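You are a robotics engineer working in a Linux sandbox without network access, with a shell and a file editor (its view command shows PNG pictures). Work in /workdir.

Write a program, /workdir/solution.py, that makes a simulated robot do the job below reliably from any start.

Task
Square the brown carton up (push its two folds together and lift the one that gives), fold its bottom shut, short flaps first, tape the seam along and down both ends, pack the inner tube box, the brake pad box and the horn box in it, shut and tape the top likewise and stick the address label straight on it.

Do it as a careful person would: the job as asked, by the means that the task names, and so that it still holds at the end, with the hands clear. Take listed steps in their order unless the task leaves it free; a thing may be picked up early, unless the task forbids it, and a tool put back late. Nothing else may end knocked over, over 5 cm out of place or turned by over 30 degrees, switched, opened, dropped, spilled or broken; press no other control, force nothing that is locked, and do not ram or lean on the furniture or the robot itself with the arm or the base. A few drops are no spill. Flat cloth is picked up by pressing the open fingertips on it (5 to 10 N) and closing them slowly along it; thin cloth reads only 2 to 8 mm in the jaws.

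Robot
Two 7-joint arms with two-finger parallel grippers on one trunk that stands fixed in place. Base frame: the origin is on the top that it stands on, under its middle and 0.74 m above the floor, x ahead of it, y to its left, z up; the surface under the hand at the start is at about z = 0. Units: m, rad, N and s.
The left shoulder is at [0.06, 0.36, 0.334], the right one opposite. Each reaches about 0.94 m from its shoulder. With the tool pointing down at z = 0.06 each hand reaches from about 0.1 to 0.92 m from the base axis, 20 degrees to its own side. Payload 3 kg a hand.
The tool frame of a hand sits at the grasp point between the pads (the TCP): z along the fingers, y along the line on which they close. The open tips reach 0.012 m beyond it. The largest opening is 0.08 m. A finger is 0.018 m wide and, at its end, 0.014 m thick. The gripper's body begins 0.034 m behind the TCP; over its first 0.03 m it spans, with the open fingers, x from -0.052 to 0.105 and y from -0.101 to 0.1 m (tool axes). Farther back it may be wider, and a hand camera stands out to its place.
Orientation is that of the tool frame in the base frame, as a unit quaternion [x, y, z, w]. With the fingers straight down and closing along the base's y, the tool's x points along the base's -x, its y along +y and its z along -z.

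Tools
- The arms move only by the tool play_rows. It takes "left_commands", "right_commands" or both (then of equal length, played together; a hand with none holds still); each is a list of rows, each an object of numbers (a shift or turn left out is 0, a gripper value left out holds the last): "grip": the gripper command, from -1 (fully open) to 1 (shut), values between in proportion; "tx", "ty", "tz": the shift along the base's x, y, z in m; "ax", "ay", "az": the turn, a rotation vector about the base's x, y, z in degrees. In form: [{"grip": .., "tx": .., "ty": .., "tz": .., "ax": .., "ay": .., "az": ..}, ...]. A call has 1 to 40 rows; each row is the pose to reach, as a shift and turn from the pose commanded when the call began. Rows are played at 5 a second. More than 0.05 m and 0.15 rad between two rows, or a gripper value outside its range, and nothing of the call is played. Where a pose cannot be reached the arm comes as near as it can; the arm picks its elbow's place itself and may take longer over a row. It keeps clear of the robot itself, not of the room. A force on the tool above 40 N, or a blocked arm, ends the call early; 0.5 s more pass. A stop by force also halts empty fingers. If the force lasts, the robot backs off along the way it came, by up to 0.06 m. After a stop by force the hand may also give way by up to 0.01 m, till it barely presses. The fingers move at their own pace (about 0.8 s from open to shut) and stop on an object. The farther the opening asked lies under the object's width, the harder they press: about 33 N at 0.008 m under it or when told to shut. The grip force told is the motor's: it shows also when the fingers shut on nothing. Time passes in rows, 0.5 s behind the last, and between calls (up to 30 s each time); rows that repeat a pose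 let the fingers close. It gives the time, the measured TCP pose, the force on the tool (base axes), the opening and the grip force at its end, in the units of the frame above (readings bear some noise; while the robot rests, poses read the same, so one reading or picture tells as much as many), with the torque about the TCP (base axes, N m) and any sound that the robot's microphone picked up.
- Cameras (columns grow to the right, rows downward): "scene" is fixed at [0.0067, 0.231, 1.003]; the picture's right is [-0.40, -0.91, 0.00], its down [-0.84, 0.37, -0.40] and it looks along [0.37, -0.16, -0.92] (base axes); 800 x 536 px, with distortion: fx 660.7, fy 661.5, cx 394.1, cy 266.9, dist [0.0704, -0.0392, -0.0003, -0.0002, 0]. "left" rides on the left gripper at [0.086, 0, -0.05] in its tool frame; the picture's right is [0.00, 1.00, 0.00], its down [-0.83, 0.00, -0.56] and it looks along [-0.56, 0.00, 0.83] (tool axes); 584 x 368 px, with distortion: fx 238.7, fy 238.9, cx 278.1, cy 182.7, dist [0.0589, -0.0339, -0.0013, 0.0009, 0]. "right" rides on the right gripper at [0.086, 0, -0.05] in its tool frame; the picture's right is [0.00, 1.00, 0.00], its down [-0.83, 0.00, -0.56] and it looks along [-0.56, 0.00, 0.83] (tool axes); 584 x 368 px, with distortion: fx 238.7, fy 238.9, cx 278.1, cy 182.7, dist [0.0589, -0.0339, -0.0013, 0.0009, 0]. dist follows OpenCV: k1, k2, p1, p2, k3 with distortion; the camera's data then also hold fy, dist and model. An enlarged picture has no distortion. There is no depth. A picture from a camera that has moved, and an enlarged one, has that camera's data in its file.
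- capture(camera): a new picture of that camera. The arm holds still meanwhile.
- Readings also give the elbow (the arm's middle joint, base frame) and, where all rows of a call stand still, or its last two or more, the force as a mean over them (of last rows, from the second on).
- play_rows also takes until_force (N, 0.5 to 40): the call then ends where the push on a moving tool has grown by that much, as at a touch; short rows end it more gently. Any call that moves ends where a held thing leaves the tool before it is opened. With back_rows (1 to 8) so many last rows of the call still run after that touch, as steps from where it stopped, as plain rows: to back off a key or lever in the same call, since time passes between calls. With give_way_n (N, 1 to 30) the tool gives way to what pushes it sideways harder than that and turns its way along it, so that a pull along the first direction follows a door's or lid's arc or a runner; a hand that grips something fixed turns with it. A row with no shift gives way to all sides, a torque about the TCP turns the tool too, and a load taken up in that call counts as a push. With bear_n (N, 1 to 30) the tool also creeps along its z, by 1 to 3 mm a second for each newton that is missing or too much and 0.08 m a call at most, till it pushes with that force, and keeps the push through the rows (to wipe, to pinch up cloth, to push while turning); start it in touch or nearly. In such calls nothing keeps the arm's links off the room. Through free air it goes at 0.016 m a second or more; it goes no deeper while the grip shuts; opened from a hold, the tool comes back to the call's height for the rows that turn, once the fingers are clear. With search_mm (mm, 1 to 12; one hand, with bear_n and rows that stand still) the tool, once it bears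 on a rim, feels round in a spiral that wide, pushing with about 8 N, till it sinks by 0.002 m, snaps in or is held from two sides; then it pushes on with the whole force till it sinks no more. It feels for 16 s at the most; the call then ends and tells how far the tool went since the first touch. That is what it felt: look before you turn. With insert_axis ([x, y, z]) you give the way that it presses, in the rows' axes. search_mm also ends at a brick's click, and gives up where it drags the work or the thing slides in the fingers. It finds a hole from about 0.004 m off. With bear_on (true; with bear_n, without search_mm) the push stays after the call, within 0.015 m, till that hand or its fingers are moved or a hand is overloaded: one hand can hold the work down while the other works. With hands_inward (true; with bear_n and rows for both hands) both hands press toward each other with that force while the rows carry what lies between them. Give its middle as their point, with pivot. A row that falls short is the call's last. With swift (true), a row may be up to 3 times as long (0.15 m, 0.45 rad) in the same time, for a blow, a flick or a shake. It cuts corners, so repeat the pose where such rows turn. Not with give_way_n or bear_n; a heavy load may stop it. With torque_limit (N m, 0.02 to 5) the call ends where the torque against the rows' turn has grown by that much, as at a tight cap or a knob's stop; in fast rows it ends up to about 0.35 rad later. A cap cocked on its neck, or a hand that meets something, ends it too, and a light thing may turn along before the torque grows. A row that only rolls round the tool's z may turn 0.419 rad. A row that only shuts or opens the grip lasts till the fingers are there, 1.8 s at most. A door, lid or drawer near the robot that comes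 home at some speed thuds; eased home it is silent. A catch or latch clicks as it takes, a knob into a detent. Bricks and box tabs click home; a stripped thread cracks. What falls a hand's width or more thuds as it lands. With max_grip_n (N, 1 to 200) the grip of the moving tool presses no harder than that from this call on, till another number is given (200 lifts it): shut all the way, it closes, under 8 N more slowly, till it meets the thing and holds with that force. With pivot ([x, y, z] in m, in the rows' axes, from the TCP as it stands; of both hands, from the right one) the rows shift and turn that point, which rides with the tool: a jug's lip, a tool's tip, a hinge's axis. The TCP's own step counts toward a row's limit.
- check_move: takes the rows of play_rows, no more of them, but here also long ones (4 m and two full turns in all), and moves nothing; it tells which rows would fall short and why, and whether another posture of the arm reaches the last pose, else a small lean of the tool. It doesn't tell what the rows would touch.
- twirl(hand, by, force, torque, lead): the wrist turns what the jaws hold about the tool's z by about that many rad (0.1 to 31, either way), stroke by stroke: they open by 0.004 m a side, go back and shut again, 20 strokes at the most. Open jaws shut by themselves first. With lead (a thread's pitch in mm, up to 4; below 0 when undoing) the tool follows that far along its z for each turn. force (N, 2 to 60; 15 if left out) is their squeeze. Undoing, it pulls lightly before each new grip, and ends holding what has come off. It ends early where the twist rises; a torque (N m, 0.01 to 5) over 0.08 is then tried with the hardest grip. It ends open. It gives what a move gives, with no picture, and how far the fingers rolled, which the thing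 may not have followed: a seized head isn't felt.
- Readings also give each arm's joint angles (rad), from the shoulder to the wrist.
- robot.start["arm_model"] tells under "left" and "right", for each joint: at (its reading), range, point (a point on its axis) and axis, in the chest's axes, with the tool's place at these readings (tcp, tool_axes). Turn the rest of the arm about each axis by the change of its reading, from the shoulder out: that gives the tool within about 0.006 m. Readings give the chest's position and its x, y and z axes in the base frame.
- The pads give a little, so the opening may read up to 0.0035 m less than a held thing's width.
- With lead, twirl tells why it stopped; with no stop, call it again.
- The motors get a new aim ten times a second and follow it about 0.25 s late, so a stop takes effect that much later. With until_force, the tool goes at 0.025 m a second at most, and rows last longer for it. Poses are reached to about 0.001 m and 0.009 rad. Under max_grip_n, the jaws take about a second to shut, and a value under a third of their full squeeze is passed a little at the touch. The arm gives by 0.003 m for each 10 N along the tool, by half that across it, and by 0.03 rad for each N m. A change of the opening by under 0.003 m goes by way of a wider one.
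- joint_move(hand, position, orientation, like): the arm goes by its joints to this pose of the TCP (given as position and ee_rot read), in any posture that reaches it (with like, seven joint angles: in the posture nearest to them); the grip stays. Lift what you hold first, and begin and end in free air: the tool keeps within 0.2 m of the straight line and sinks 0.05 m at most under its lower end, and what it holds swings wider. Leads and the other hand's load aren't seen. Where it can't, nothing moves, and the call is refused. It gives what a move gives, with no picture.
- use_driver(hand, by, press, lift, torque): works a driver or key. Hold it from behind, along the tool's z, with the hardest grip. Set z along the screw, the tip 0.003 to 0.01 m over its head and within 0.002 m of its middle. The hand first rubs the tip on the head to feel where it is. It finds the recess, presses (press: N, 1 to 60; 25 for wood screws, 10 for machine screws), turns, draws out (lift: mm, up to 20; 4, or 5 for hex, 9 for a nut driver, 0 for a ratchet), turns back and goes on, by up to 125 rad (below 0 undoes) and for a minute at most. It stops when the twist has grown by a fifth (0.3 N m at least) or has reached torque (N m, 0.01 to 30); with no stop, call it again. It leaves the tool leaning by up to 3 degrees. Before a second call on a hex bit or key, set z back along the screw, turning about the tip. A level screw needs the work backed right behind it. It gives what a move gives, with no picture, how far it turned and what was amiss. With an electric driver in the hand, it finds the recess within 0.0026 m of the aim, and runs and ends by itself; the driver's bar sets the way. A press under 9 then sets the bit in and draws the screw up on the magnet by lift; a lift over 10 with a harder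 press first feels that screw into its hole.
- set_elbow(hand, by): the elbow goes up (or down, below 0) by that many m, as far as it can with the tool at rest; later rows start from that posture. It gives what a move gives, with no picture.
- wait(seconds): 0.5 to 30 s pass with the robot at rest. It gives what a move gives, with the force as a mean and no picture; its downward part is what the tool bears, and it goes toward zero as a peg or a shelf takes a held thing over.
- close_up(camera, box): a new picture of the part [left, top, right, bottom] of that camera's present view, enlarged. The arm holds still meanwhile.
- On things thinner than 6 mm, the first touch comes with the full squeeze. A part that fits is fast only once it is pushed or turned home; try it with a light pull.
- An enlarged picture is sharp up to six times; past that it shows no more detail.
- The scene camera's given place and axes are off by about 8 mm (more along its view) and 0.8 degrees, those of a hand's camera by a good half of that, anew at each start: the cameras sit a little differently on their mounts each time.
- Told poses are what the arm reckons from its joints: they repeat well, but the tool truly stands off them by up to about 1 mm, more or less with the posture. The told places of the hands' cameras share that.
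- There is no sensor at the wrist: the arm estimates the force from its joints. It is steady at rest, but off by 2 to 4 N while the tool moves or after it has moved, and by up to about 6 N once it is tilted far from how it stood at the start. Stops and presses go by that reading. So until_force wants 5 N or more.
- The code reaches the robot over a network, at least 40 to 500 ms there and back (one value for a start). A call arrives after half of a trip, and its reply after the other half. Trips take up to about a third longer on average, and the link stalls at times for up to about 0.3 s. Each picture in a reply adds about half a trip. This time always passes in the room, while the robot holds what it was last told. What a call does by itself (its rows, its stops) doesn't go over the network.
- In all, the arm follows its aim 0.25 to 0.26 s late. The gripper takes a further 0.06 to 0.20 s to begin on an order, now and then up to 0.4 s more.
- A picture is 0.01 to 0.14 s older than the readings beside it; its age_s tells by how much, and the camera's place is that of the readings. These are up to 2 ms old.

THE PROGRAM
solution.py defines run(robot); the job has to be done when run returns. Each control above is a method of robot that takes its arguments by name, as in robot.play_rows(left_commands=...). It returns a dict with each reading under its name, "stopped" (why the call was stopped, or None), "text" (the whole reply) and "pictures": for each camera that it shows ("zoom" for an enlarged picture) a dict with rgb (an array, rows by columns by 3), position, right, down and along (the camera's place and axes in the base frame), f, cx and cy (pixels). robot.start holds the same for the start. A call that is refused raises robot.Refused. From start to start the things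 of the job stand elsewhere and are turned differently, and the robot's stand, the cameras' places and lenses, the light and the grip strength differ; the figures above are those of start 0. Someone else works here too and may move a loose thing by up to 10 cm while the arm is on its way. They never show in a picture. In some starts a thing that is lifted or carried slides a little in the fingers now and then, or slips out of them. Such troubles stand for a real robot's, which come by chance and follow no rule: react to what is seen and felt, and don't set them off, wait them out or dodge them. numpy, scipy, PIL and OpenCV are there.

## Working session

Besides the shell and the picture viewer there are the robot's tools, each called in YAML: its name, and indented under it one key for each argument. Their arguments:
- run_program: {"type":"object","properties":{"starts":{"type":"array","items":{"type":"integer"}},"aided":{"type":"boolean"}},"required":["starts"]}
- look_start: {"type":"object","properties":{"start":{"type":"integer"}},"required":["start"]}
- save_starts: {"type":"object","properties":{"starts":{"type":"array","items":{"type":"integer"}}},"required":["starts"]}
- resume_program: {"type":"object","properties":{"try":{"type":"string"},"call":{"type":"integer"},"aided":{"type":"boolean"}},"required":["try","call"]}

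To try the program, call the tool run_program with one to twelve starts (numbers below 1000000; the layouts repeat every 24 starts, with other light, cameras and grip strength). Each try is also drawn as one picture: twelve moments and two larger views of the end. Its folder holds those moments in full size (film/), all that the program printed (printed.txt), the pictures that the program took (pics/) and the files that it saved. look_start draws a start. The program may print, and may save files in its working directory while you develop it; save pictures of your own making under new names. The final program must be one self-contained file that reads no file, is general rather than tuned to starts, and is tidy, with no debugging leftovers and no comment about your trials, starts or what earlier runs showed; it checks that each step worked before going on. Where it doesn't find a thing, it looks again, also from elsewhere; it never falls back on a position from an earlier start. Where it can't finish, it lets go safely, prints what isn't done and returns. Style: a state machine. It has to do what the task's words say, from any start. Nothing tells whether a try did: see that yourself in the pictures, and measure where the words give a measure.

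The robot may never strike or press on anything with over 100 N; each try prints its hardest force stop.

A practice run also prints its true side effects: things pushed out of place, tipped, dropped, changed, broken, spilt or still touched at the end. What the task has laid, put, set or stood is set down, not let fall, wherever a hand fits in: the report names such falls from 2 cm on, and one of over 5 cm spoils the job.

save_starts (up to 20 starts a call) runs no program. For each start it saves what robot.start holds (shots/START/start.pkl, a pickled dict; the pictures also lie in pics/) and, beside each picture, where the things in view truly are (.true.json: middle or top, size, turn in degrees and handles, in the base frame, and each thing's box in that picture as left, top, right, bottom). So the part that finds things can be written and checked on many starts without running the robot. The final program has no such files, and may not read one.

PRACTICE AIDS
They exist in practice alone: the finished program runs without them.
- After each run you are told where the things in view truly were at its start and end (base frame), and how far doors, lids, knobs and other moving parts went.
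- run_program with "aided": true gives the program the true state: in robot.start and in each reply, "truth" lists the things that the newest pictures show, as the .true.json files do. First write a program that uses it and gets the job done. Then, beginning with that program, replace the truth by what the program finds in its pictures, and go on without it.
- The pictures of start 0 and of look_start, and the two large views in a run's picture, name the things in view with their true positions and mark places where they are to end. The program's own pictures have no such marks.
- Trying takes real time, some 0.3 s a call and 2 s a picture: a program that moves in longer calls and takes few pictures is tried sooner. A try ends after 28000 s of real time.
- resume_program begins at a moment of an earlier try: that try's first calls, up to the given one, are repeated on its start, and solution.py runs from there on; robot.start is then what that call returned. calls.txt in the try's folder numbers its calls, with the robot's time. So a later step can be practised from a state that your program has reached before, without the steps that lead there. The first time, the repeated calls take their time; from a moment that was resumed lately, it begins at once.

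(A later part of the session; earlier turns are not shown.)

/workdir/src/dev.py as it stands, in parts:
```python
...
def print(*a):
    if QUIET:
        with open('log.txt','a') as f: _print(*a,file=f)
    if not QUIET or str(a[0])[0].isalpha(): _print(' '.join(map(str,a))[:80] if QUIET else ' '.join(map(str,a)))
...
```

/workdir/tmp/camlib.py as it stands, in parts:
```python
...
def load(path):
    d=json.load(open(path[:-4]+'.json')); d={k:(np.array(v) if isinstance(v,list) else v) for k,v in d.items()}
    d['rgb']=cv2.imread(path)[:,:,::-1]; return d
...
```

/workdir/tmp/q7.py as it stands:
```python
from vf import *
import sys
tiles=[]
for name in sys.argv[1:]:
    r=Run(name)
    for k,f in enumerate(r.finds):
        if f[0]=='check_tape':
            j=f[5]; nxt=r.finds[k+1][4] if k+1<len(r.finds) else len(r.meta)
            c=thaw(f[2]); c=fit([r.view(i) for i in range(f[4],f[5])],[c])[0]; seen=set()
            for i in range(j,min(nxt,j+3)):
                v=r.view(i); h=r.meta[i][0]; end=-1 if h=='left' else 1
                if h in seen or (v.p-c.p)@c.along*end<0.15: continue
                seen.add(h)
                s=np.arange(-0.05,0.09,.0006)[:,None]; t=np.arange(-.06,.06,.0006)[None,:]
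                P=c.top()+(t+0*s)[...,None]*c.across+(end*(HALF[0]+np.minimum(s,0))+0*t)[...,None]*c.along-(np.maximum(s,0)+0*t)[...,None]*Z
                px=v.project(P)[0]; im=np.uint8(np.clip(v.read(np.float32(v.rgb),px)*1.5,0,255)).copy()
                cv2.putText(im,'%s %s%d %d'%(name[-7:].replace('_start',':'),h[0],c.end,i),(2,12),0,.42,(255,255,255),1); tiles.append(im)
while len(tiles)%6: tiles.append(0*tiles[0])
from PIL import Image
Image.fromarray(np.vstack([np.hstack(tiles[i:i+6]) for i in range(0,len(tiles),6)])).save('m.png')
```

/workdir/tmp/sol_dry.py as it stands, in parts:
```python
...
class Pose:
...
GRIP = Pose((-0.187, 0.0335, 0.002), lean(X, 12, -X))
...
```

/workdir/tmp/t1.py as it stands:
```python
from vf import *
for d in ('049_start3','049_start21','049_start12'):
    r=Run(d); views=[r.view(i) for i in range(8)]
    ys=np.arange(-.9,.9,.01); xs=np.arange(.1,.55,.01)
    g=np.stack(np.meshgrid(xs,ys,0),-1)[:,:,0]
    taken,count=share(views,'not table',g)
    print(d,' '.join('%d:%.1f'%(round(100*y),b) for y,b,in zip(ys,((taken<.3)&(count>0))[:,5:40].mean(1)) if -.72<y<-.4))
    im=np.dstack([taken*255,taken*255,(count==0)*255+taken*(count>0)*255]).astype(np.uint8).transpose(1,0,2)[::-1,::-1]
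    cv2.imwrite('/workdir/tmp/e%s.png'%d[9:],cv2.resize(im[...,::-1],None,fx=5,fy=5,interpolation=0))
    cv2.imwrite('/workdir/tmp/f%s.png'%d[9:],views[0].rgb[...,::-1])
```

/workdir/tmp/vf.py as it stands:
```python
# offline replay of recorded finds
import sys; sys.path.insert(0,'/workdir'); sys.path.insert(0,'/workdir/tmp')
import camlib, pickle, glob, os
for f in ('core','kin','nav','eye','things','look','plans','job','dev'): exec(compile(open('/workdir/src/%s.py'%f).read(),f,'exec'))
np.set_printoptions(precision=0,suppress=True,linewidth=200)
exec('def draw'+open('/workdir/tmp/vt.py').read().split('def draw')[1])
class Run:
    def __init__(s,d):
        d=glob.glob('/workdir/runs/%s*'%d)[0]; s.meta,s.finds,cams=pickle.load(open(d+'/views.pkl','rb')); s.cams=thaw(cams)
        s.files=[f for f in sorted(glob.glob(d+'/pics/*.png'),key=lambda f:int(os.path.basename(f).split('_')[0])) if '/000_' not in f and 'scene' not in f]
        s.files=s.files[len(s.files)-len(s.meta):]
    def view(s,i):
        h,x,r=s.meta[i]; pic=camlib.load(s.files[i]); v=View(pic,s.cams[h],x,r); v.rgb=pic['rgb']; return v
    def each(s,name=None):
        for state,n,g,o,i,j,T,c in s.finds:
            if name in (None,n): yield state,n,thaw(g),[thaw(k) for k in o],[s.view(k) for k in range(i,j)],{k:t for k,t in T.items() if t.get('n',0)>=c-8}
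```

```bash
cd /workdir; for s in 7 11 15 17; do echo == $s; cut -c1-330 runs/061_start$s/log.txt | tail -22; done
```

```text
== 7
0 survey: ends[-63.  56.]
30 make_room: brake err(-0.3,0.4,1) m0.86 [#7 15] l-brak w45.6 put[29. 45.]
52 make_room: horn  err(-0.7,0.4,1) m0.62 [#2 15]
make_room: stopped in row 8 (left hand): the force on the tool changed by as much as was asked; the commanded pose now lies on the row's line, as far along as the tool got
 (327,-61,19 a2 m0.96) err(-0.4,-0.2,0.6,-0.0 a0)
76 make_room: horn  err(0.3,1.1,0) m0.63 [#0 15] horn  err(0.4,0.2,0) m0.71 [#19 15] l-horn w58.1 put[39. 33.]
109 make_room: inner err(0.7,-0.3,-0) m0.89 [#6 15] l-inne w50.9
make_room: stopped (left hand): the held thing left the tool; the commanded pose is now the measured one
 (327,-61,19 a2 m0.96) err(-0.4,-0.1,0.7,0.0 a0) inner err(0.0,2.0,-1) m0.68
151 make_room: gun err(-2.8,-0.4,1) m0.90 [#0 12 |r joints 12@3/9 at gun roll 5] r-gun w22.0 hw20.2(x2.9 z0.1 a-0.4)
make_room: stopped in row 9 (right hand): the held thing left the tool; the commanded pose is now the measured one
 (327,-61,19 a2 m0.96) err(-0.4,0.0,0.6,0.1 a0) gun err(-2.9,0.7,-0) m0.86
198 make_room: horn  err(-1.1,2.4,0) m0.56 [#0 15] l-horn w54.7
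make_room: stopped (left hand): the held thing left the tool; the commanded pose is now the measured one
Not done: the step make_room and those after it.
 (327,-61,19 a2 m0.95) err(-0.1,-0.1,0.6,0.1 a0) horn  err(-1.1,0.7,2) m0.62
== 11
211 fold_short: [#2 25] (270,3,-0 a88 m0.77) err(-0.4,0.0,0.8,-0.3 a0) fl[ 72 -58 74 -37]/[ 73 -60 73 -60]
230 fold_long: [#0 25] [#1 20] (269,5,2 a88 m0.91) err(-1.5,0.5,1.2,-0.4 a0) fl[90 90 87 90]/[90 90 90 90]
259 tape: gun err(-2.3,0.5,-0) m0.90 [#0 15 |r joints 15@3/9 at gun roll 5] r-gun w22.0 hw19.7(x2.6 z-0.2 a0.0) hw19.8(x3.3 z0.6 a0.5) [#0 22] hw19.8(x2.2 z-0.9 a0.7) [#1 25] put[ 32. -34.]
309 check_tape: (269,5,2 a88 m0.87) err(0.0,0.4,0.9,-0.1 a0) fl[89 85 90 85]/[90 90 90 90]
327 lay_down: [#1 25] (275,0,0 a88 m0.88) err(0.4,0.1,0.8,-0.0 a0) fl[90 85 90 85]/[90 90 90 90] [#8 1 apart 202 arms 150 |l behind 10@23/24 |r leaflet 1@3/24]
lay_down: the carton seems to have moved
 (275,0,0 a88 m0.89) err(0.7,0.1,0.9,-0.1 a0) fl[89 82 90 84]/[90 90 90 90]
368 lay_down: [#8 1 apart 202 arms 150 |l behind 10@23/24 |r leaflet 1@3/24] (290,0,-0 a88 m0.93) err(-0.5,0.2,0.3,-0.0 a-0)
397 stand_up: [#0 25] (262,-0,-0 a87 m0.92) err(-0.6,-0.1,0.3,-0.1 a-0) [#0 25] (272,-1,-0 a88 m0.82) err(0.9,0.5,11.7,-0.1 a-0) fl[ 8 5 9 43]/[ 0 -1 0 1]
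444 spread_long: [#8 -24 apart -16 arms -22 |l self 26@0/15 |r pole -0@9/15]
spread_long: it is out of reach
 (272,-1,-0 a88 m0.82) err(0.6,0.1,11.6,-0.1 a-0) fl[ 8 6 10 41]/[ 0 -1 0 1]
463 spread_long: [#8 -25 apart -16 arms -19 |l self 26@0/15 |r pole -0@9/15]
spread_long: it is out of reach
 (272,-1,-0 a88 m0.81) err(0.6,0.1,11.6,-0.1 a0) fl[ 9 6 10 39]/[ 0 -1 0 1]
481 spread_long: [#6 -30 apart -20 arms -24 |l self 27@0/15 |r pole -8@9/15]
spread_long: it is out of reach
 (272,-2,-0 a88 m0.79) err(0.5,0.1,11.6,-0.1 a0) fl[ 9 6 10 37]/[ 0 -1 0 1]
500 spread_long: [#6 -25 apart -17 arms -22 |l self 27@0/15 |r pole -8@9/15]
spread_long: it is out of reach
Not done: the step spread_long and those after it.
 (272,-1,-0 a88 m0.81) err(0.7,0.1,11.6,-0.1 a0) fl[ 9 6 10 36]/[ 0 -1 0 1]
== 15
75 make_room: [#0 25] (327,-89,-1 a2 m0.96) err(-0.8,1.0,0.3,0.1 a-0)
92 square: [#0 11 apart 180 arms 85 |l joints 11@21/35 at horn box 4 |r joints 13@0/35] (328,-7,1 a89 m0.92) err(-0.7,0.9,0.4,-0.1 a-0)
120 invert: [#6 20] (275,3,1 a86 m0.87) err(0.4,1.0,0.8,-0.1 a0) fl[ 0 1 0 -0]/[-0 0 0 0]
147 spread_long: [#9 18] (268,3,0 a87 m0.94) err(-1.3,0.8,0.8,-0.1 a0) fl[ 0 -60 1 -59]/[ -0 -60 0 -60]
167 fold_short: [#2 25] (268,4,0 a88 m0.83) err(-1.5,1.1,0.8,-0.3 a0) fl[ 70 -60 70 -60]/[ 72 -60 73 -59]
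186 fold_long: [#0 25] [#0 25] (267,6,2 a88 m0.90) err(0.1,0.5,1.2,0.0 a0) fl[90 90 87 90]/[90 90 90 90]
215 tape: gun err(-2.8,0.8,-0) m0.86 [#0 15 |r joints 19@3/9 at gun roll 5] r-gun w22.0 hw20.7(x2.8 z-0.1 a0.1) hw77.8(x-5.9 z-0.7 a30.9) [#0 25] hw48.4(x-5.9 z-1.4 a30.7) [#0 25] hw7.8(x-5.5 z-0.9 a31.5)
tape: the gun has turned in the fingers
 (269,7,1 a89 m0.84) err(-0.8,0.5,0.8,0.1 a0) fl[91 50 87 89]/[88 48 88 48] put[ 31. -38.]
260 fold_long: [#0 25] [#0 25] (268,6,0 a89 m0.92) err(-0.9,-0.0,1.1,-0.6 a1) fl[90 90 87 90]/[90 90 90 90]
286 tape: gun err(-2.2,0.4,-0) m0.88 [#0 15 |r joints 18@3/9 at gun roll 5] r-gun w22.0 hw20.4(x3.0 z-0.3 a0.1) hw77.4(x-6.3 z-2.0 a32.0) [#0 25] hw28.9(x-6.0 z-1.8 a32.1) [#0 25] hw10.5(x-6.6 z-2.0 a32.2)
tape: the gun has turned in the fingers
 (271,8,-1 a90 m0.79) err(-0.6,1.0,0.8,0.0 a1) fl[89 96 82 48]/[88 48 88 48] put[ 31. -38.]
330 fold_long: [#0 25] [#0 25] (271,7,-2 a90 m0.92) err(-0.9,0.3,1.1,-0.4 a0) fl[90 90 87 89]/[90 90 90 90]
357 tape: gun err(-2.6,0.2,-0) m0.88 [#0 15 |r joints 18@3/9 at gun roll 5] r-gun w22.0 hw20.6(x2.4 z-0.1 a0.3) hw77.8(x-6.6 z-1.5 a31.2) [#0 25] hw28.2(x-6.0 z-1.6 a31.5) [#0 25] hw38.9(x-6.3 z-1.2 a31.2) [#0 25] hw37.2(x-6.6 z-1.3 a31.5)
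tape: the tape did not take hold
 (276,-11,-4 a90 m0.86) err(-1.6,-0.3,0.8,0.0 a1) fl[89 49 82 90]/[87 48 87 48] put[ 31. -38.]
411 fold_long: [#0 25] [#0 23] (276,-10,-4 a90 m0.90) err(-0.8,0.6,1.1,-0.3 a0) fl[90 88 86 90]/[90 90 90 90]
437 tape: gun err(-2.7,-0.2,1) m0.88 [#0 15 |r joints 19@3/9 at gun roll 5] r-gun w22.0 hw20.5(x2.8 z0.1 a0.1) hw77.5(x-6.1 z-1.2 a30.2) [#0 25] hw44.1(x-5.6 z-1.0 a31.1) [#0 25] hw28.4(x-5.9 z-1.0 a31.0) [#0 25] hw13.2(x-5.7 z-1.4 a30.6)
tape: the gun has turned in the fingers
Not done: the step tape and those after it.
 (278,-9,-4 a90 m0.89) err(-1.1,0.8,0.9,-0.0 a0) fl[89 49 82 49]/[87 48 87 48] put[ 31. -38.]
== 17
251 tape: gun err(-2.2,-0.7,0) m0.89 [#0 15 |r self 22@3/9 at gun roll 5] r-gun w22.0 hw21.0(x2.3 z-0.2 a0.0) hw20.9(x2.3 z-0.7 a0.5) [#0 25] hw22.1(x2.4 z-0.4 a3.3) [#1 25] put[ 35. -31.]
299 check_tape: (268,3,3 a88 m0.87) err(-0.1,0.3,0.8,0.1 a0) fl[91 86 90 87]/[90 90 90 90]
317 lay_down: [#11 20] (291,0,-0 a88 m0.90) err(0.1,0.3,0.3,-0.2 a0)
342 stand_up: [#0 25] (275,-0,0 a88 m0.92) err(1.2,0.2,0.7,0.0 a-0) fl[ 0 -0 0 3]/[-0 0 0 1]
361 spread_long: [#9 9 apart 27 arms 12 |l self 33@2/14 |r pole 9@9/14] (267,-1,0 a87 m0.92) err(-0.0,0.3,0.7,0.1 a-0) fl[ 1 -60 1 -61]/[ -0 -61 0 -60]
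383 spread_short: [#2 22] (272,-8,-1 a87 m0.92) err(0.1,0.5,0.7,-0.2 a-0) fl[-70 -59 -67 -60]/[-70 -61 -67 -60]
401 pack: inner err(-1.0,0.1,0) m0.76 [#0 15] l-inne w51.1 [#0 25] put[28.  4.] (272,-8,-1 a87 m0.91) err(0.4,0.2,0.7,-0.2 a-0) fl[-70 -61 -67 -60]/[-70 -61 -67 -60]
442 pack: brake err(0.9,0.7,0) m0.84 [#0 15] l-brak w45.8 [#0 25] put[28. -1.] (272,-7,-1 a87 m0.93) err(0.4,0.2,0.7,-0.2 a-0) fl[-70 -60 -67 -60]/[-70 -61 -67 -60]
476 pack: horn  err(0.7,0.2,0) m0.64 [#2 7 |l joints 7@2/5 at feeder 3] l-horn w54.9 [#0 25] put[26. -6.] (272,-7,-1 a87 m0.93) err(0.2,0.2,0.7,-0.1 a-0) fl[-70 -61 -67 -60]/[-70 -61 -67 -60]
520 fold_short: [#8 14 apart 77 arms 23 |l joints 21@6/22 |r joints 14@2/22] (273,-6,-1 a87 m0.93) err(-0.4,0.3,0.7,-0.1 a-0) fl[ 63 -61 59 -60]/[ 66 -61 65 -60]
541 fold_long: [#0 25] [#0 25] (273,-6,-1 a87 m0.92) err(-0.2,-0.2,0.7,-0.0 a-0) fl[90 90 88 92]/[90 90 90 90]
572 tape: gun err(-2.7,-0.2,0) m0.90 [#0 15 |r other arm 21@2/9 at gun roll 5] r-gun w22.0 hw21.1(x2.4 z0.2 a-0.1) hw21.0(x1.9 z-0.1 a-0.1) [#0 25]
tape: the gun has slipped out
fold_long: the gun is not to be seen
 (274,-6,-1 a88 m0.88) err(0.8,-0.1,0.7,0.0 a-0) fl[91 93 87 50]/[89 48 89 48] (274,-6,-1 a88 m0.88) err(0.9,-0.2,0.7,0.1 a0) fl[92 93 86 50]/[89 48 89 48]
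681 fold_long:
fold_long: the gun is not to be seen
 (274,-6,-1 a88 m0.88) err(0.6,-0.3,0.7,-0.0 a0) fl[93 93 86 50]/[89 48 89 48]
757 fold_long:
fold_long: the gun is not to be seen
Not done: the step fold_long and those after it.
 (274,-6,-1 a88 m0.88) err(0.7,-0.4,0.7,-0.0 a-0) fl[94 93 86 50]/[89 48 89 48]
```

```bash
cd /workdir/tmp; python3 q7.py 061_start6 061_start5 2>&1 | tail -3; python3 lr.py 061_start17 0 585 606 right "red tape gun" 2>&1 | cut -c1-220
```

```text
585 wait r[ 348 -308 31] z[-20 7 -98] F[-0 -0 -1] w22.0 C[273 -6 52] -0.8 [90 90 90 90] red tape gun[ 399 -307 29] y-19.0 t0
587 play_ r[ 347 -308 61] z[-20 7 -98] F[ 1 0 -5] w21.8 C[273 -6 52] -0.8 [90 90 90 90] red tape gun[ 398 -306 59] y-19.0 t0
588 play_ r[ 397 -309 191] z[-20 7 -98] F[ 1 -1 -5] w21.8 C[273 -6 52] -0.8 [90 90 90 90] red tape gun[ 448 -307 189] y-19.0 t0
589 wait r[ 397 -309 191] z[-20 7 -98] F[ 1 -1 -5] w21.8 C[273 -6 52] -0.8 [90 90 90 90] red tape gun[ 448 -307 189] y-19.0 t0
591 joint r[418 120 404] z[-71 69 -13] F[-1 -1 -5] w21.8 C[273 -6 52] -0.8 [90 90 90 90] red tape gun[451 135 369] y6.0 t72
592 joint r[360 225 359] z[-72 40 -57] F[-2 -1 -5] w21.8 C[273 -6 52] -0.8 [90 90 90 90] red tape gun[400 242 334] y1.0 t45
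593 joint r[279 204 350] z[-98 3 21] F[-0 -2 -2] w0.0 C[274 -6 52] -0.8 [90 90 90 90] thud
594 play_ r[278 204 349] z[-98 3 21] F[ 0 -2 -2] w0.0 C[274 -6 52] -0.8 [90 89 90 89] stopped in row 1 (right hand): the held thing left the tool; the commanded pose
595 play_ r[278 204 349] z[-98 3 21] F[-0 -2 -2] w20.0 C[274 -6 52] -0.8 [90 89 90 89]
596 play_ r[278 204 442] z[-98 3 21] F[-1 -2 -2] w20.0 C[274 -6 52] -0.8 [89 48 89 48]
597 joint r[354 119 431] z[-95 27 -17] F[-2 -1 -1] w20.0 C[274 -6 52] -0.8 [89 48 89 48]
598 joint r[ 485 -549 415] z[ 0 0 -100] F[ 0 0 -0] w20.0 C[274 -6 52] -0.8 [89 48 89 48]
599 joint r[ 485 -549 415] z[ 0 0 -100] F[-1 -0 -0] w20.0 C[273 -6 52] -0.8 [89 48 89 48]
600 wait r[ 485 -549 415] z[ 0 0 -100] F[-0 -0 -1] w20.0 C[273 -6 52] -0.8 [89 48 89 48]
602 joint r[ 485 -549 415] z[ 0 0 -100] F[ 0 -1 -0] w20.0 C[273 -6 52] -0.8 [89 48 89 48]
603 joint r[ 485 -549 415] z[ 0 0 -100] F[ 0 -1 0] w20.0
604 joint r[ 485 -549 415] z[ 0 0 -100] F[ 0 -1 1] w20.0
605 joint r[318 -85 371] z[ -1 2 -100] F[ 1 0 -0] w20.0 C[274 -6 52] -0.8 [89 48 89 48]
606 wait r[318 -85 371] z[ -1 2 -100] F[ 1 0 -1] w20.0 C[274 -6 52] -0.8 [89 48 89 48]
```

View /workdir/tmp/m.png

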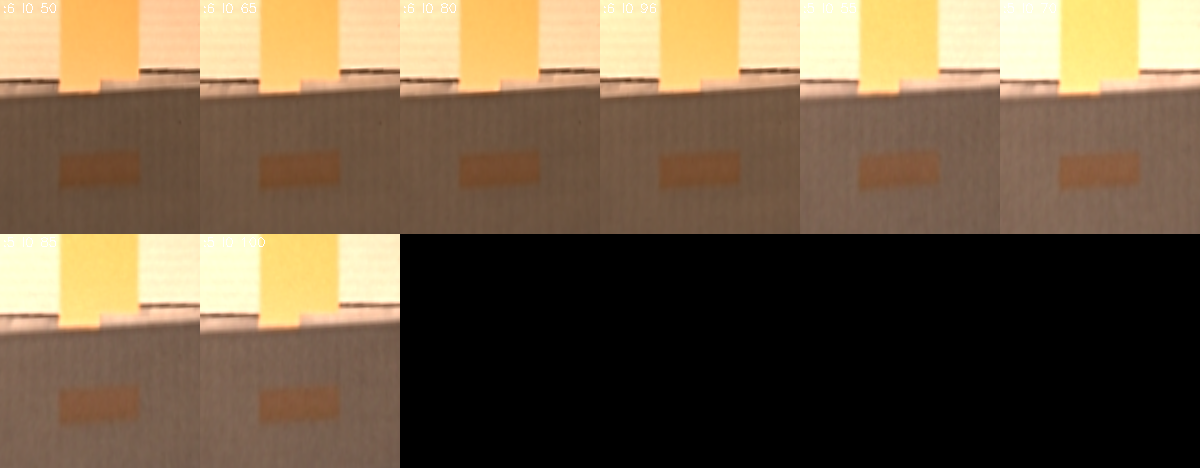

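```bash
cd /workdir; ls runs/061_start17 runs/061_start17/film; python3 - <<'P'
import pickle
L=pickle.load(open('runs/061_start17/log.pkl','rb'))
last=None
for i,(n,k,r) in enumerate(L):
    if i>590:
        for t in r.get('truth',[]):
            if t['name']=='red tape gun' and t['centre']!=last: last=t['centre']; print(i,t)
P
cat tmp/dr.py; cat src/eye.py
```

```text
runs/061_start17:
calls.txt
film
film.png
log.pkl
log.txt
pics
printed.txt
solution.py
states.pkl
views.pkl

runs/061_start17/film:
00_0s.png
01_64s.png
02_104s.png
03_179s.png
04_254s.png
05_398s.png
06_554s.png
07_807s.png
08_948s.png
09_1171s.png
10_1368s.png
11_1627s.png
591 {'name': 'red tape gun', 'centre': [0.448, -0.307, 0.189], 'size': [0.307, 0.125, 0.058], 'yaw': -19.0, 'tilt': 0, 'foot_top_z': [0.16, 0.219], 'handles': [[0.354, -0.294, 0.19]]}
594 {'name': 'red tape gun', 'centre': [0.451, 0.135, 0.369], 'size': [0.307, 0.125, 0.058], 'yaw': 6.0, 'tilt': 72, 'foot_top_z': [0.202, 0.535], 'handles': [[0.394, 0.119, 0.443]]}
595 {'name': 'red tape gun', 'centre': [0.4, 0.242, 0.334], 'size': [0.307, 0.125, 0.058], 'yaw': 1.0, 'tilt': 45, 'foot_top_z': [0.197, 0.47], 'handles': [[0.323, 0.225, 0.386]]}
611 {'name': 'red tape gun', 'centre': [0.226, 0.404, 0.049], 'size': [0.307, 0.125, 0.058], 'yaw': -89.0, 'tilt': 90, 'foot_top_z': [-0.064, 0.163], 'handles': [[0.225, 0.497, 0.032]]}
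# droop of the held gun per call
import pickle,sys,numpy as np
sys.path.insert(0,'/workdir'); import solution as S
np.set_printoptions(precision=0,suppress=True,linewidth=200)
for run in sys.argv[1:]:
    L=[e for e in pickle.load(open('/workdir/runs/%s/log.pkl'%run,'rb')) if e[0]!='refused']
    print(run); s=''; pc=0;pq=None
    for i,(n,k,r) in enumerate(L):
        T={t['name']:t for t in r.get('truth',[])}; dt=r['clock']-pc if 'clock' in r else 0; pc=r.get('clock',pc)
        if 'right_width' not in r: continue
        q0=np.array(r['right_joint angles']); dq=0 if pq is None else np.abs(q0-pq).max(); pq=q0
        if 'red tape gun' not in T or not .02<r['right_width']<.027:
            if s: print(s); s=''
            continue
        R=S.Rot.from_quat(r['right_ee_rot']).as_matrix(); G=R@S.GRIP.R.T; q=T['red tape gun']
        d=(np.array(q['handles'][0])-q['centre'])@G; a=np.degrees(np.arcsin(d[2]/.093))
        if n=='joint_move' and dq>.01: s+=' %d:%.0f(up%s dq%.1f %.1fs)'%(i,a,str(np.round(G[2]*10).astype(int)).replace(' ',','),dq,dt)


def ramp(value, low, high):
    return np.clip((value - low) / (high - low), 0, 1)


class Camera:
    """What has been learnt of a hand's camera: how it sits off its told place, and the table's colour in it."""

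    def __init__(self):
        self.mount = np.zeros(6)
        self.table = None


class View:
    """A picture, its camera's place, and how far off the robot's own parts block it."""

    def __init__(self, picture, camera, centres, radii):
        self.camera = camera
        self.p = np.array(picture["position"], float)
        self.R = np.column_stack([picture[k] for k in ("right", "down", "along")])
        self.focal = vec(picture["f"], picture.get("fy", picture["f"]))
        self.middle = vec(picture["cx"], picture["cy"])
        self.dist = picture.get("dist", np.zeros(5))
        red, green, blue = np.log(cv2.GaussianBlur(np.float32(picture["rgb"]), (0, 0), 0.6) + 4).transpose(2, 0, 1)
        self.tone = np.stack([red - green, blue - green, green], -1)
        self.maps = {}
        rows, columns = np.mgrid[0:green.shape[0]:4, 0:green.shape[1]:4]
        rays = np.stack([(columns - self.middle[0]) / self.focal[0], (rows - self.middle[1]) / self.focal[1],
                         np.ones(rows.shape)], -1)
        centres = (centres - self.p) @ self.R
        along = rays / np.linalg.norm(rays, axis=-1, keepdims=True) @ centres.T
        hit = (along > 0) & ((centres ** 2).sum(1) - along ** 2 < radii ** 2)
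        self.clear = np.where(hit, centres[:, 2], 9.0).min(-1)

    def project(self, points, change=0):
        """Pixels and depths of points in the base frame."""
        mount = self.camera.mount + change
        q = (points - self.p) @ self.R - mount[3:]
        q = q - np.cross(mount[:3], q)
        depth = q[..., 2]
        x, y = (np.clip(q[..., k] / np.maximum(depth, 0.01), -1.5, 1.5) for k in (0, 1))
        k1, k2, p1, p2, k3 = self.dist
        r2 = x * x + y * y
        gain = 1 + k1 * r2 + k2 * r2 ** 2 + k3 * r2 ** 3
        bent = np.stack([x * gain + 2 * p1 * x * y + p2 * (r2 + 2 * x * x),
                         y * gain + p1 * (r2 + 2 * y * y) + 2 * p2 * x * y], -1)
        return bent * self.focal + self.middle, np.where(r2 < 2.2, depth, -1.0)

    def sees(self, pixels, depth):
        size = np.array(self.tone.shape[1::-1])
        inside = ((pixels > 3) & (pixels < size - 4)).all(-1) & (depth > 0.02)
        cell = np.clip(pixels / 4 + 0.5, 0, np.array(self.clear.shape[::-1]) - 1).astype(int)
        return inside & (depth < self.clear[cell[..., 1], cell[..., 0]])

    def colour(self, name):
        """How surely each pixel has this colour, judged against the table's."""
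        if name not in self.maps:
            u, v, light = (self.tone - self.camera.table).transpose(2, 0, 1)
            warm, off = 0.63 * u - 0.78 * v, 0.78 * u + 0.63 * v
            self.maps[name] = np.float32({
                "warmth": lambda: warm,
                "brown": lambda: ramp(warm, 0.28, 0.42) * ramp(abs(off), 0.24, 0.14),
                "white": lambda: ramp(warm, 0.06, 0.16) * ramp(warm, 0.42, 0.32) * ramp(abs(off), 0.2, 0.1)
                * ramp(light, -0.2, 0.1),
                "red": lambda: ramp(off, 0.15, 0.4),
                "green": lambda: ramp(off, -0.15, -0.35) * ramp(v, 0.0, -0.15) * ramp(u, 0.05, -0.1),
                "blue": lambda: ramp(warm, -0.12, -0.35) * ramp(v, 0.05, 0.2),
                "not table": lambda: np.maximum(ramp(np.hypot(u, v), 0.1, 0.26), ramp(light, 0.35, 0.55)),
            }[name]())
        return self.maps[name]

    def read(self, image, pixels):
        return np.stack([map_coordinates(layer, [pixels[..., 1], pixels[..., 0]], order=1, mode="nearest")
                         for layer in np.atleast_3d(image).transpose(2, 0, 1)], -1).reshape(
            pixels.shape[:-1] + image.shape[2:])


def learn_table(views):
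    """Find the table's colour in one camera's views: the commonest among the bluer ones in front of the robot."""
    floor = np.stack(np.meshgrid(np.arange(0.15, 0.5, 0.01), np.arange(-0.3, 0.45, 0.01), 0), -1).reshape(-1, 3)
    tones = []
    for view in views:
        pixels, depth = view.project(floor)
        tones.append(view.read(view.tone, pixels[view.sees(pixels, depth)]))
    tones = np.concatenate(tones)
    table = np.median(tones[np.argsort(tones[:, 0] - tones[:, 1])[:len(tones) // 3]], 0)
    for _ in range(5):
        table = np.median(tones[np.linalg.norm(tones[:, :2] - table[:2], axis=1) < 0.08], 0)
    views[0].camera.table = table


def share(views, colour, points):
    """For each point, the share of the views that show this colour there, and the number that see it."""
    total, count = 0.0, 0
    for view in views:
        pixels, depth = view.project(points)
        seen = view.sees(pixels, depth)
        total, count = total + seen * view.read(view.colour(colour), pixels), count + seen
    return total / np.maximum(count, 1), count


def cuboid(low, high):
    return np.array(list(itertools.product(*zip(low, high))), float)


class Thing:
    """A thing on the table, as convex parts in its own axes; colour tells it from others, edge from what is behind it."""

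    slack = vec(0.05, 0.05, 0.5)
    beside = ()
    solids = {}
    match = 0.0

    def __init__(self, parts, colour, edge=None, p=(0, 0, 0), R=np.eye(3)):
        self.parts, self.colour, self.edge = parts, colour, edge or colour
        self.p, self.R = np.array(p, float), np.array(R, float)

    @property
    def yaw(self):
        return math.atan2(self.R[1, 0], self.R[0, 0])

    def at(self, *local):
        return self.p + self.R @ vec(*local)

    def placed(self, p, R):
        new = copy.copy(self)
        new.p, new.R = np.array(p, float), np.array(R, float)
        return new

    def varied(self, change):
        return self.placed(self.p + vec(*change[:2], 0), turn(Z, change[2]) @ self.R)

    def mishaps(self):
        """What else the thing may be like after a step that went wrong."""
        return []

    def corners(self):
        return self.p + np.concatenate(self.parts) @ self.R.T

    def points(self):
        """Points along the edges and diagonals of its parts."""
        a, b = np.array([pair for part in self.parts for pair in itertools.combinations(part, 2)]).swapaxes(0, 1)
        return self.p + np.concatenate([a + t * (b - a) for t in np.linspace(0, 1, 6)]) @ self.R.T

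    def block(self):
        local = np.concatenate(self.parts)
        return Block(self.at(*(local.min(0) + local.max(0)) / 2), self.R, np.ptp(local, axis=0))

    def blocks(self, name):
        """The blocks that stand for it in planning."""
        return {key: Block(self.at(*b.p), self.R @ b.R, b.size) for key, b in self.solids.items()} or {name: self.block()}


def search(views, thing, reach, turns, avoid=(), cell=0.006):
    """The thing, shifted by up to reach (x, y) and turned by one of turns to where its colour fills it best."""
    inner = np.array([0.45 * (a + b) + 0.1 * part.mean(0) for part in thing.parts
                      for a, b in itertools.combinations_with_replacement(part, 2)])
    inner = np.unique(np.round(inner / 0.008), axis=0) * 0.008
    signs = [1] * len(inner) + [-1] * len(thing.beside)
    inner = np.array([*inner, *thing.beside]) @ thing.R.T
    steps = np.round(np.array(reach) / cell).astype(int)
    rim = int(np.linalg.norm(inner[:, :2], axis=1).max() / cell) + 2
    xs, ys = (thing.p[k] + cell * np.arange(-steps[k] - rim, steps[k] + rim + 1) for k in (0, 1))
    heights, level = np.unique(np.round((thing.p[2] + inner[:, 2]) / 0.015) * 0.015, return_inverse=True)
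    grid = np.stack(np.meshgrid(heights, xs, ys, indexing="ij"), -1)[..., [1, 2, 0]]
    filled, count = share(views, thing.colour, grid)
    if thing.edge != thing.colour:
        filled = 0.6 * filled + 0.4 * share(views, thing.edge, grid)[0]
    filled = (filled * count + 0.3) / (count + 1)
    for block in avoid:
        filled[block.distance(grid) < 0] = 0
    best = (-math.inf, None)
    for angle in turns:
        cells = np.round(inner @ turn(Z, rad(angle)).T / cell).astype(int) + rim
        score = sum(sign * filled[k, i:i + 2 * steps[0] + 1, j:j + 2 * steps[1] + 1]
                    for sign, k, (i, j, _) in zip(signs, level, cells))
        if score.max() > best[0]:
            shift = cell * (np.unravel_index(score.argmax(), score.shape) - steps)
            best = (score.max(), np.pad([*shift, rad(angle)], (0, len(thing.slack) - 3)))
    return thing.varied(best[1])


def cover(views, thing):
    """How many cells of the views the thing covers that have its colour, less those that do not."""
    total = 0.0
    for view in views:
        pixels, depth = view.project(thing.corners())
        mask = np.zeros(view.clear.shape, np.uint8)
        for part in np.split(pixels, np.cumsum([len(part) for part in thing.parts])[:-1]):
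            cv2.fillConvexPoly(mask, cv2.convexHull(np.int32(4 * part)), 1, shift=4)
        total += ((2 * view.colour(thing.colour)[::4, ::4] - 1) * mask)[view.clear > depth.mean()].sum()
    return total


def outline(view, thing):
    """Points on the thing's outline in a view: the two corners that each lies between, how far along, its normal."""
    pixels, depth = view.project(thing.corners())
    hulls, first = [], 0
    for part in thing.parts:
        own = slice(first, first + len(part))
        if depth[own].min() > 0.02:
            a = first + cv2.convexHull(np.float32(pixels[own]), returnPoints=False)[:, 0]
            side = pixels[np.roll(a, -1)] - pixels[a]
            length = np.linalg.norm(side, axis=1) + 1e-9
            hulls.append((a, np.roll(a, -1), side[:, ::-1] * (1, -1) / length[:, None], length))
        first += len(part)
    if not hulls:
        return np.zeros(0, int), np.zeros(0, int), np.zeros((0, 1)), np.zeros((0, 2))
    a, b, normal, length = map(np.concatenate, zip(*hulls))
    count = np.round(length / 5).astype(int)
    t = np.concatenate([(np.arange(n) + 0.5) / max(n, 1) for n in count])[:, None]
    a, b, normal = (np.repeat(v, count, 0) for v in (a, b, normal))
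    outside = pixels[a] + t * (pixels[b] - pixels[a]) + 0.3 * normal
    keep = np.all([(outside @ n.T - (pixels[c] * n).sum(1)).max(1) > 0 for c, _, n, _ in hulls], 0)
    return a[keep], b[keep], t[keep], normal[keep]


def edges(view, colour, pixels, normal, span):
    """How far out along each normal the colour ends, and how clearly."""
    s = np.arange(-span - 3, span + 3.1, 0.5)
    profile = view.read(view.colour(colour), pixels[:, None] + s[:, None] * normal[:, None])
    summed = np.cumsum(profile, 1)
    inner, outer = (summed[:, 6:-6] - summed[:, :-12]) / 6, (summed[:, 12:] - summed[:, 6:-6]) / 6
    k = ((inner - outer) * (1 - 0.3 * (s[6:-6] / span) ** 2)).argmax(1)
    row = np.arange(len(k))
    drop = np.maximum(-np.diff(profile, axis=1), 0)[row[:, None], k[:, None] + np.arange(3, 10)]
    return s[k + 3] + 0.25 + 0.5 * (drop @ np.arange(7)) / (drop.sum(1) + 1e-6), (inner - outer)[row, k]


def fit(views, things, cameras=(), spans=(12, 8, 5, 3, 2, 2)):
    """Fit the things' outlines to the views, and with them the mounts of these cameras.

    Each thing comes back with its match: the share of its visible outline that lies on an edge.
    """
    slack = np.concatenate([np.append(t.slack, 0.7) for t in things] + [[0.008] * 3 + [0.005] * 3] * len(cameras))
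    starts = np.cumsum([0] + [len(t.slack) + 1 for t in things] + [6] * len(cameras))
    state = np.zeros(len(slack))
    state[starts[len(things)]:] = np.ravel([c.mount for c in cameras])
    for span in spans:
        H, g = np.diag(slack ** -2.0), -state / slack ** 2
        found = []
        for thing, i, j in zip(things, starts, starts[1:]):
            now = thing.varied(state[i:j - 1])
            corners = np.array([now.corners()] + [thing.varied(state[i:j - 1] + d).corners()
                                                  for d in np.diag(1e-3 * thing.slack)])
            hits = shown = 0
            for view in views:
                a, b, t, normal = outline(view, now)
                points = corners[:, a] + t * (corners[:, b] - corners[:, a])
                pixels, depth = view.project(points)
                seen = view.sees(pixels[0] + 3 * normal, depth[0]) & view.sees(pixels[0], depth[0])
                if not seen.any():
                    continue
                points, pixels, normal = points[0, seen], pixels[:, seen], normal[seen]
                offset, clear = edges(view, thing.edge, pixels[0], normal, span)
                offset -= state[j - 1]
                J = np.zeros((len(offset), len(state)))
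                J[:, i:j - 1] = ((pixels[1:] - pixels[0]) * normal).sum(-1).T / (1e-3 * thing.slack)
                J[:, j - 1] = 1
                if view.camera in cameras:
                    k = starts[len(things) + cameras.index(view.camera)]
                    J[:, k:k + 6] = np.array([((view.project(points, d)[0] - pixels[0]) * normal).sum(-1)
                                              for d in 1e-5 * np.eye(6)]).T / 1e-5
                weight = ramp(clear, 0.25, 0.6) / (1 + (offset / (0.35 * span)) ** 2) / (0.5 * span) ** 2
                H, g = H + (J.T * weight) @ J, g + (J.T * weight) @ offset
                hits, shown = hits + np.sum((clear > 0.35) & (abs(offset) < 1.5)), shown + len(offset)
            found.append(hits / (shown + 10))
        state = state + np.linalg.solve(H, g)
        for camera, k in zip(cameras, starts[len(things):]):
            camera.mount = state[k:k + 6]
    out = [thing.varied(state[i:j - 1]) for thing, i, j in zip(things, starts, starts[1:])]
    for thing, match in zip(out, found):
        thing.match = match
    return out
```

```bash
cd /workdir/tmp; cat q10.py; cat vf.py; cat /workdir/dev/t1.py
```

```text
from vf import *
np.set_printoptions(precision=1)
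def width(view,pose,x0,x1):
    grid = np.stack(np.meshgrid(np.arange(x0,x1,0.002), GRIP.p[1] + np.arange(-0.05, 0.05, 2e-4), 0.015), -1)
    pixels = view.project(pose.p + (grid[:, :, 0] - GRIP.p) @ GRIP.R @ pose.R.T)[0]
    red = view.read(view.colour("red"), pixels) > 0.5
    return 0.2 * np.median(red[250:].cumprod(0).sum(0) + red[249::-1].cumprod(0).sum(0))
for name in sys.argv[1:]:
    r=Run(name); L=[e for e in pickle.load(open(glob.glob('/workdir/runs/%s'%name)[0]+'/log.pkl','rb')) if e[0]!='refused']
    caps=[i for i,e in enumerate(L) if e[0]=='capture']; w0=None
    for k,i in enumerate(caps):
        e=L[i-1][2]
        if L[i][1]['camera']!='right' or not .018<e['right_width']<.026: continue
        T={t['name']:t for t in L[i][2].get('truth',[])}
        if 'red tape gun' not in T: continue
        pose=Pose(e['right_position'],Rot.from_quat(e['right_ee_rot']).as_matrix()); G=pose.R@GRIP.R.T; q=T['red tape gun']
        a=np.degrees(np.arcsin(((np.array(q['handles'][0])-q['centre'])@G)[2]/.093)); v=r.view(k)
        w=np.array([width(v,pose,*s) for s in ((-.268,-.24),(-.25,-.23),(-.236,-.22))])
        if pose.p[2]<.05: w0=w
        elif abs(a)>2.5: g=1-w0/w; print(name,'a %.1f'%a,w,'g',g*100,'est %.1f'%np.degrees(.94*g[0]-.22*g[0]**2))
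S_=pickle.load(open('/workdir/runs/060_start6/states.pkl','rb'))
L=[e for e in pickle.load(open('/workdir/runs/060_start6/log.pkl','rb')) if e[0]!='refused']
class R_: start=L[255][2]
a=Dev.__new__(Dev); Job.__init__(a,R_); a.__dict__.update(thaw(S_[256][1])); a.busy={'left'}
for sunk in (0,.3,.45,.57):
  for c in (a.carton.resting((.274,0,0),UPRIGHT).folded(short=90,long=90),a.carton,a.carton.resting((.25,0,0),UPRIGHT).folded(short=90,long=90)):
    g=Pose(GRIP.p,turn(Y,-sunk)@GRIP.R); a.load['right']=gun_load(g); ops=[{'right':tape_path(c,g)}]; k=dict(shared=10,instead={'carton':c.body()})
    r=Job.choose(a,ops,**k); print(sunk,c.p*1e3,why(a,r[0],0,*r[1:],**k) if r[1] else None)
# offline replay of recorded finds
import sys; sys.path.insert(0,'/workdir'); sys.path.insert(0,'/workdir/tmp')
import camlib, pickle, glob, os
for f in ('core','kin','nav','eye','things','look','plans','job','dev'): exec(compile(open('/workdir/src/%s.py'%f).read(),f,'exec'))
np.set_printoptions(precision=0,suppress=True,linewidth=200)
exec('def draw'+open('/workdir/tmp/vt.py').read().split('def draw')[1])
class Run:
    def __init__(s,d):
        d=glob.glob('/workdir/runs/%s*'%d)[0]; s.meta,s.finds,cams=pickle.load(open(d+'/views.pkl','rb')); s.cams=thaw(cams)
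        s.files=[f for f in sorted(glob.glob(d+'/pics/*.png'),key=lambda f:int(os.path.basename(f).split('_')[0])) if '/000_' not in f and 'scene' not in f]
        s.files=s.files[len(s.files)-len(s.meta):]
    def view(s,i):
        h,x,r=s.meta[i]; pic=camlib.load(s.files[i]); v=View(pic,s.cams[h],x,r); v.rgb=pic['rgb']; return v
    def each(s,name=None):
        for state,n,g,o,i,j,T,c in s.finds:
            if name in (None,n): yield state,n,thaw(g),[thaw(k) for k in o],[s.view(k) for k in range(i,j)],{k:t for k,t in T.items() if t.get('n',0)>=c-8}

np.set_printoptions(precision=1, suppress=True, linewidth=200)
def _tape(self):
    self.grip('right',OPEN)
    self.fetch_gun("right")
    legs = tape_legs(self.carton)
    self.approach([{"right": sum(legs.values(), [])}], -0.015, shared=7, instead={"carton": self.carton.body()})
    droop = 0.8 * (1 - self.handle_seen / max(self.handle_width("right", GRIP), 0.001))
    grip = Pose(GRIP.p, turn(Y, -droop) @ GRIP.R); c=self.carton
    self.go(right=tape_legs(c,grip)["come"], step=0.02, hold=3); free=self.force('right'); self.flush()
    def go(*W,**k):
        self.heard=''; self.move(right=[gun_pose(c,grip,w[0]/1e3,w[1]/1e3,w[2]) for w in W],**k); q=self.pose('right')
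        r=(q.p+q.R@(-grip.R.T@grip.p)-c.top())*1e3
        print(W[-1],'%.1f %.1f'%(r@c.along,r[2]),(self.force('right')-free)[1:].round(),self.heard)
    exec(PROG,{**globals(),**locals()})
    return 'done'
Dev.tape=_tape
```

```bash
cd /workdir/tmp; cat > q14.py <<'P'
from vf import *
from PIL import Image
tiles=[]
for name in sys.argv[1:]:
    r=Run(name); L=[e for e in pickle.load(open(glob.glob('/workdir/runs/%s'%name)[0]+'/log.pkl','rb')) if e[0]!='refused']
    caps=[i for i,e in enumerate(L) if e[0]=='capture']; c=0
    for k,i in enumerate(caps):
        e=L[i-1][2]
        if L[i][1]['camera']!='right' or not .018<e['right_width']<.026: continue
        T={t['name']:t for t in L[i][2].get('truth',[])}
        if 'red tape gun' not in T: continue
        pose=Pose(e['right_position'],Rot.from_quat(e['right_ee_rot']).as_matrix()); G=pose.R@GRIP.R.T; q=T['red tape gun']
        a=np.degrees(np.arcsin(((np.array(q['handles'][0])-q['centre'])@G)[2]/.093)); v=r.view(k)
        if (a>20 or c==0) and c<6:
            im=cv2.resize(v.rgb,(400,252)); cv2.putText(im,'%s %.1f'%(name[4:],a),(2,14),0,.5,(255,255,255),1); tiles.append(im); c+=1
while len(tiles)%3: tiles.append(0*tiles[0])
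Image.fromarray(np.vstack([np.hstack(tiles[i:i+3]) for i in range(0,len(tiles),3)])).save('m.png')
P
python3 q14.py 061_start15 061_start6
```

```text
(no output)
```

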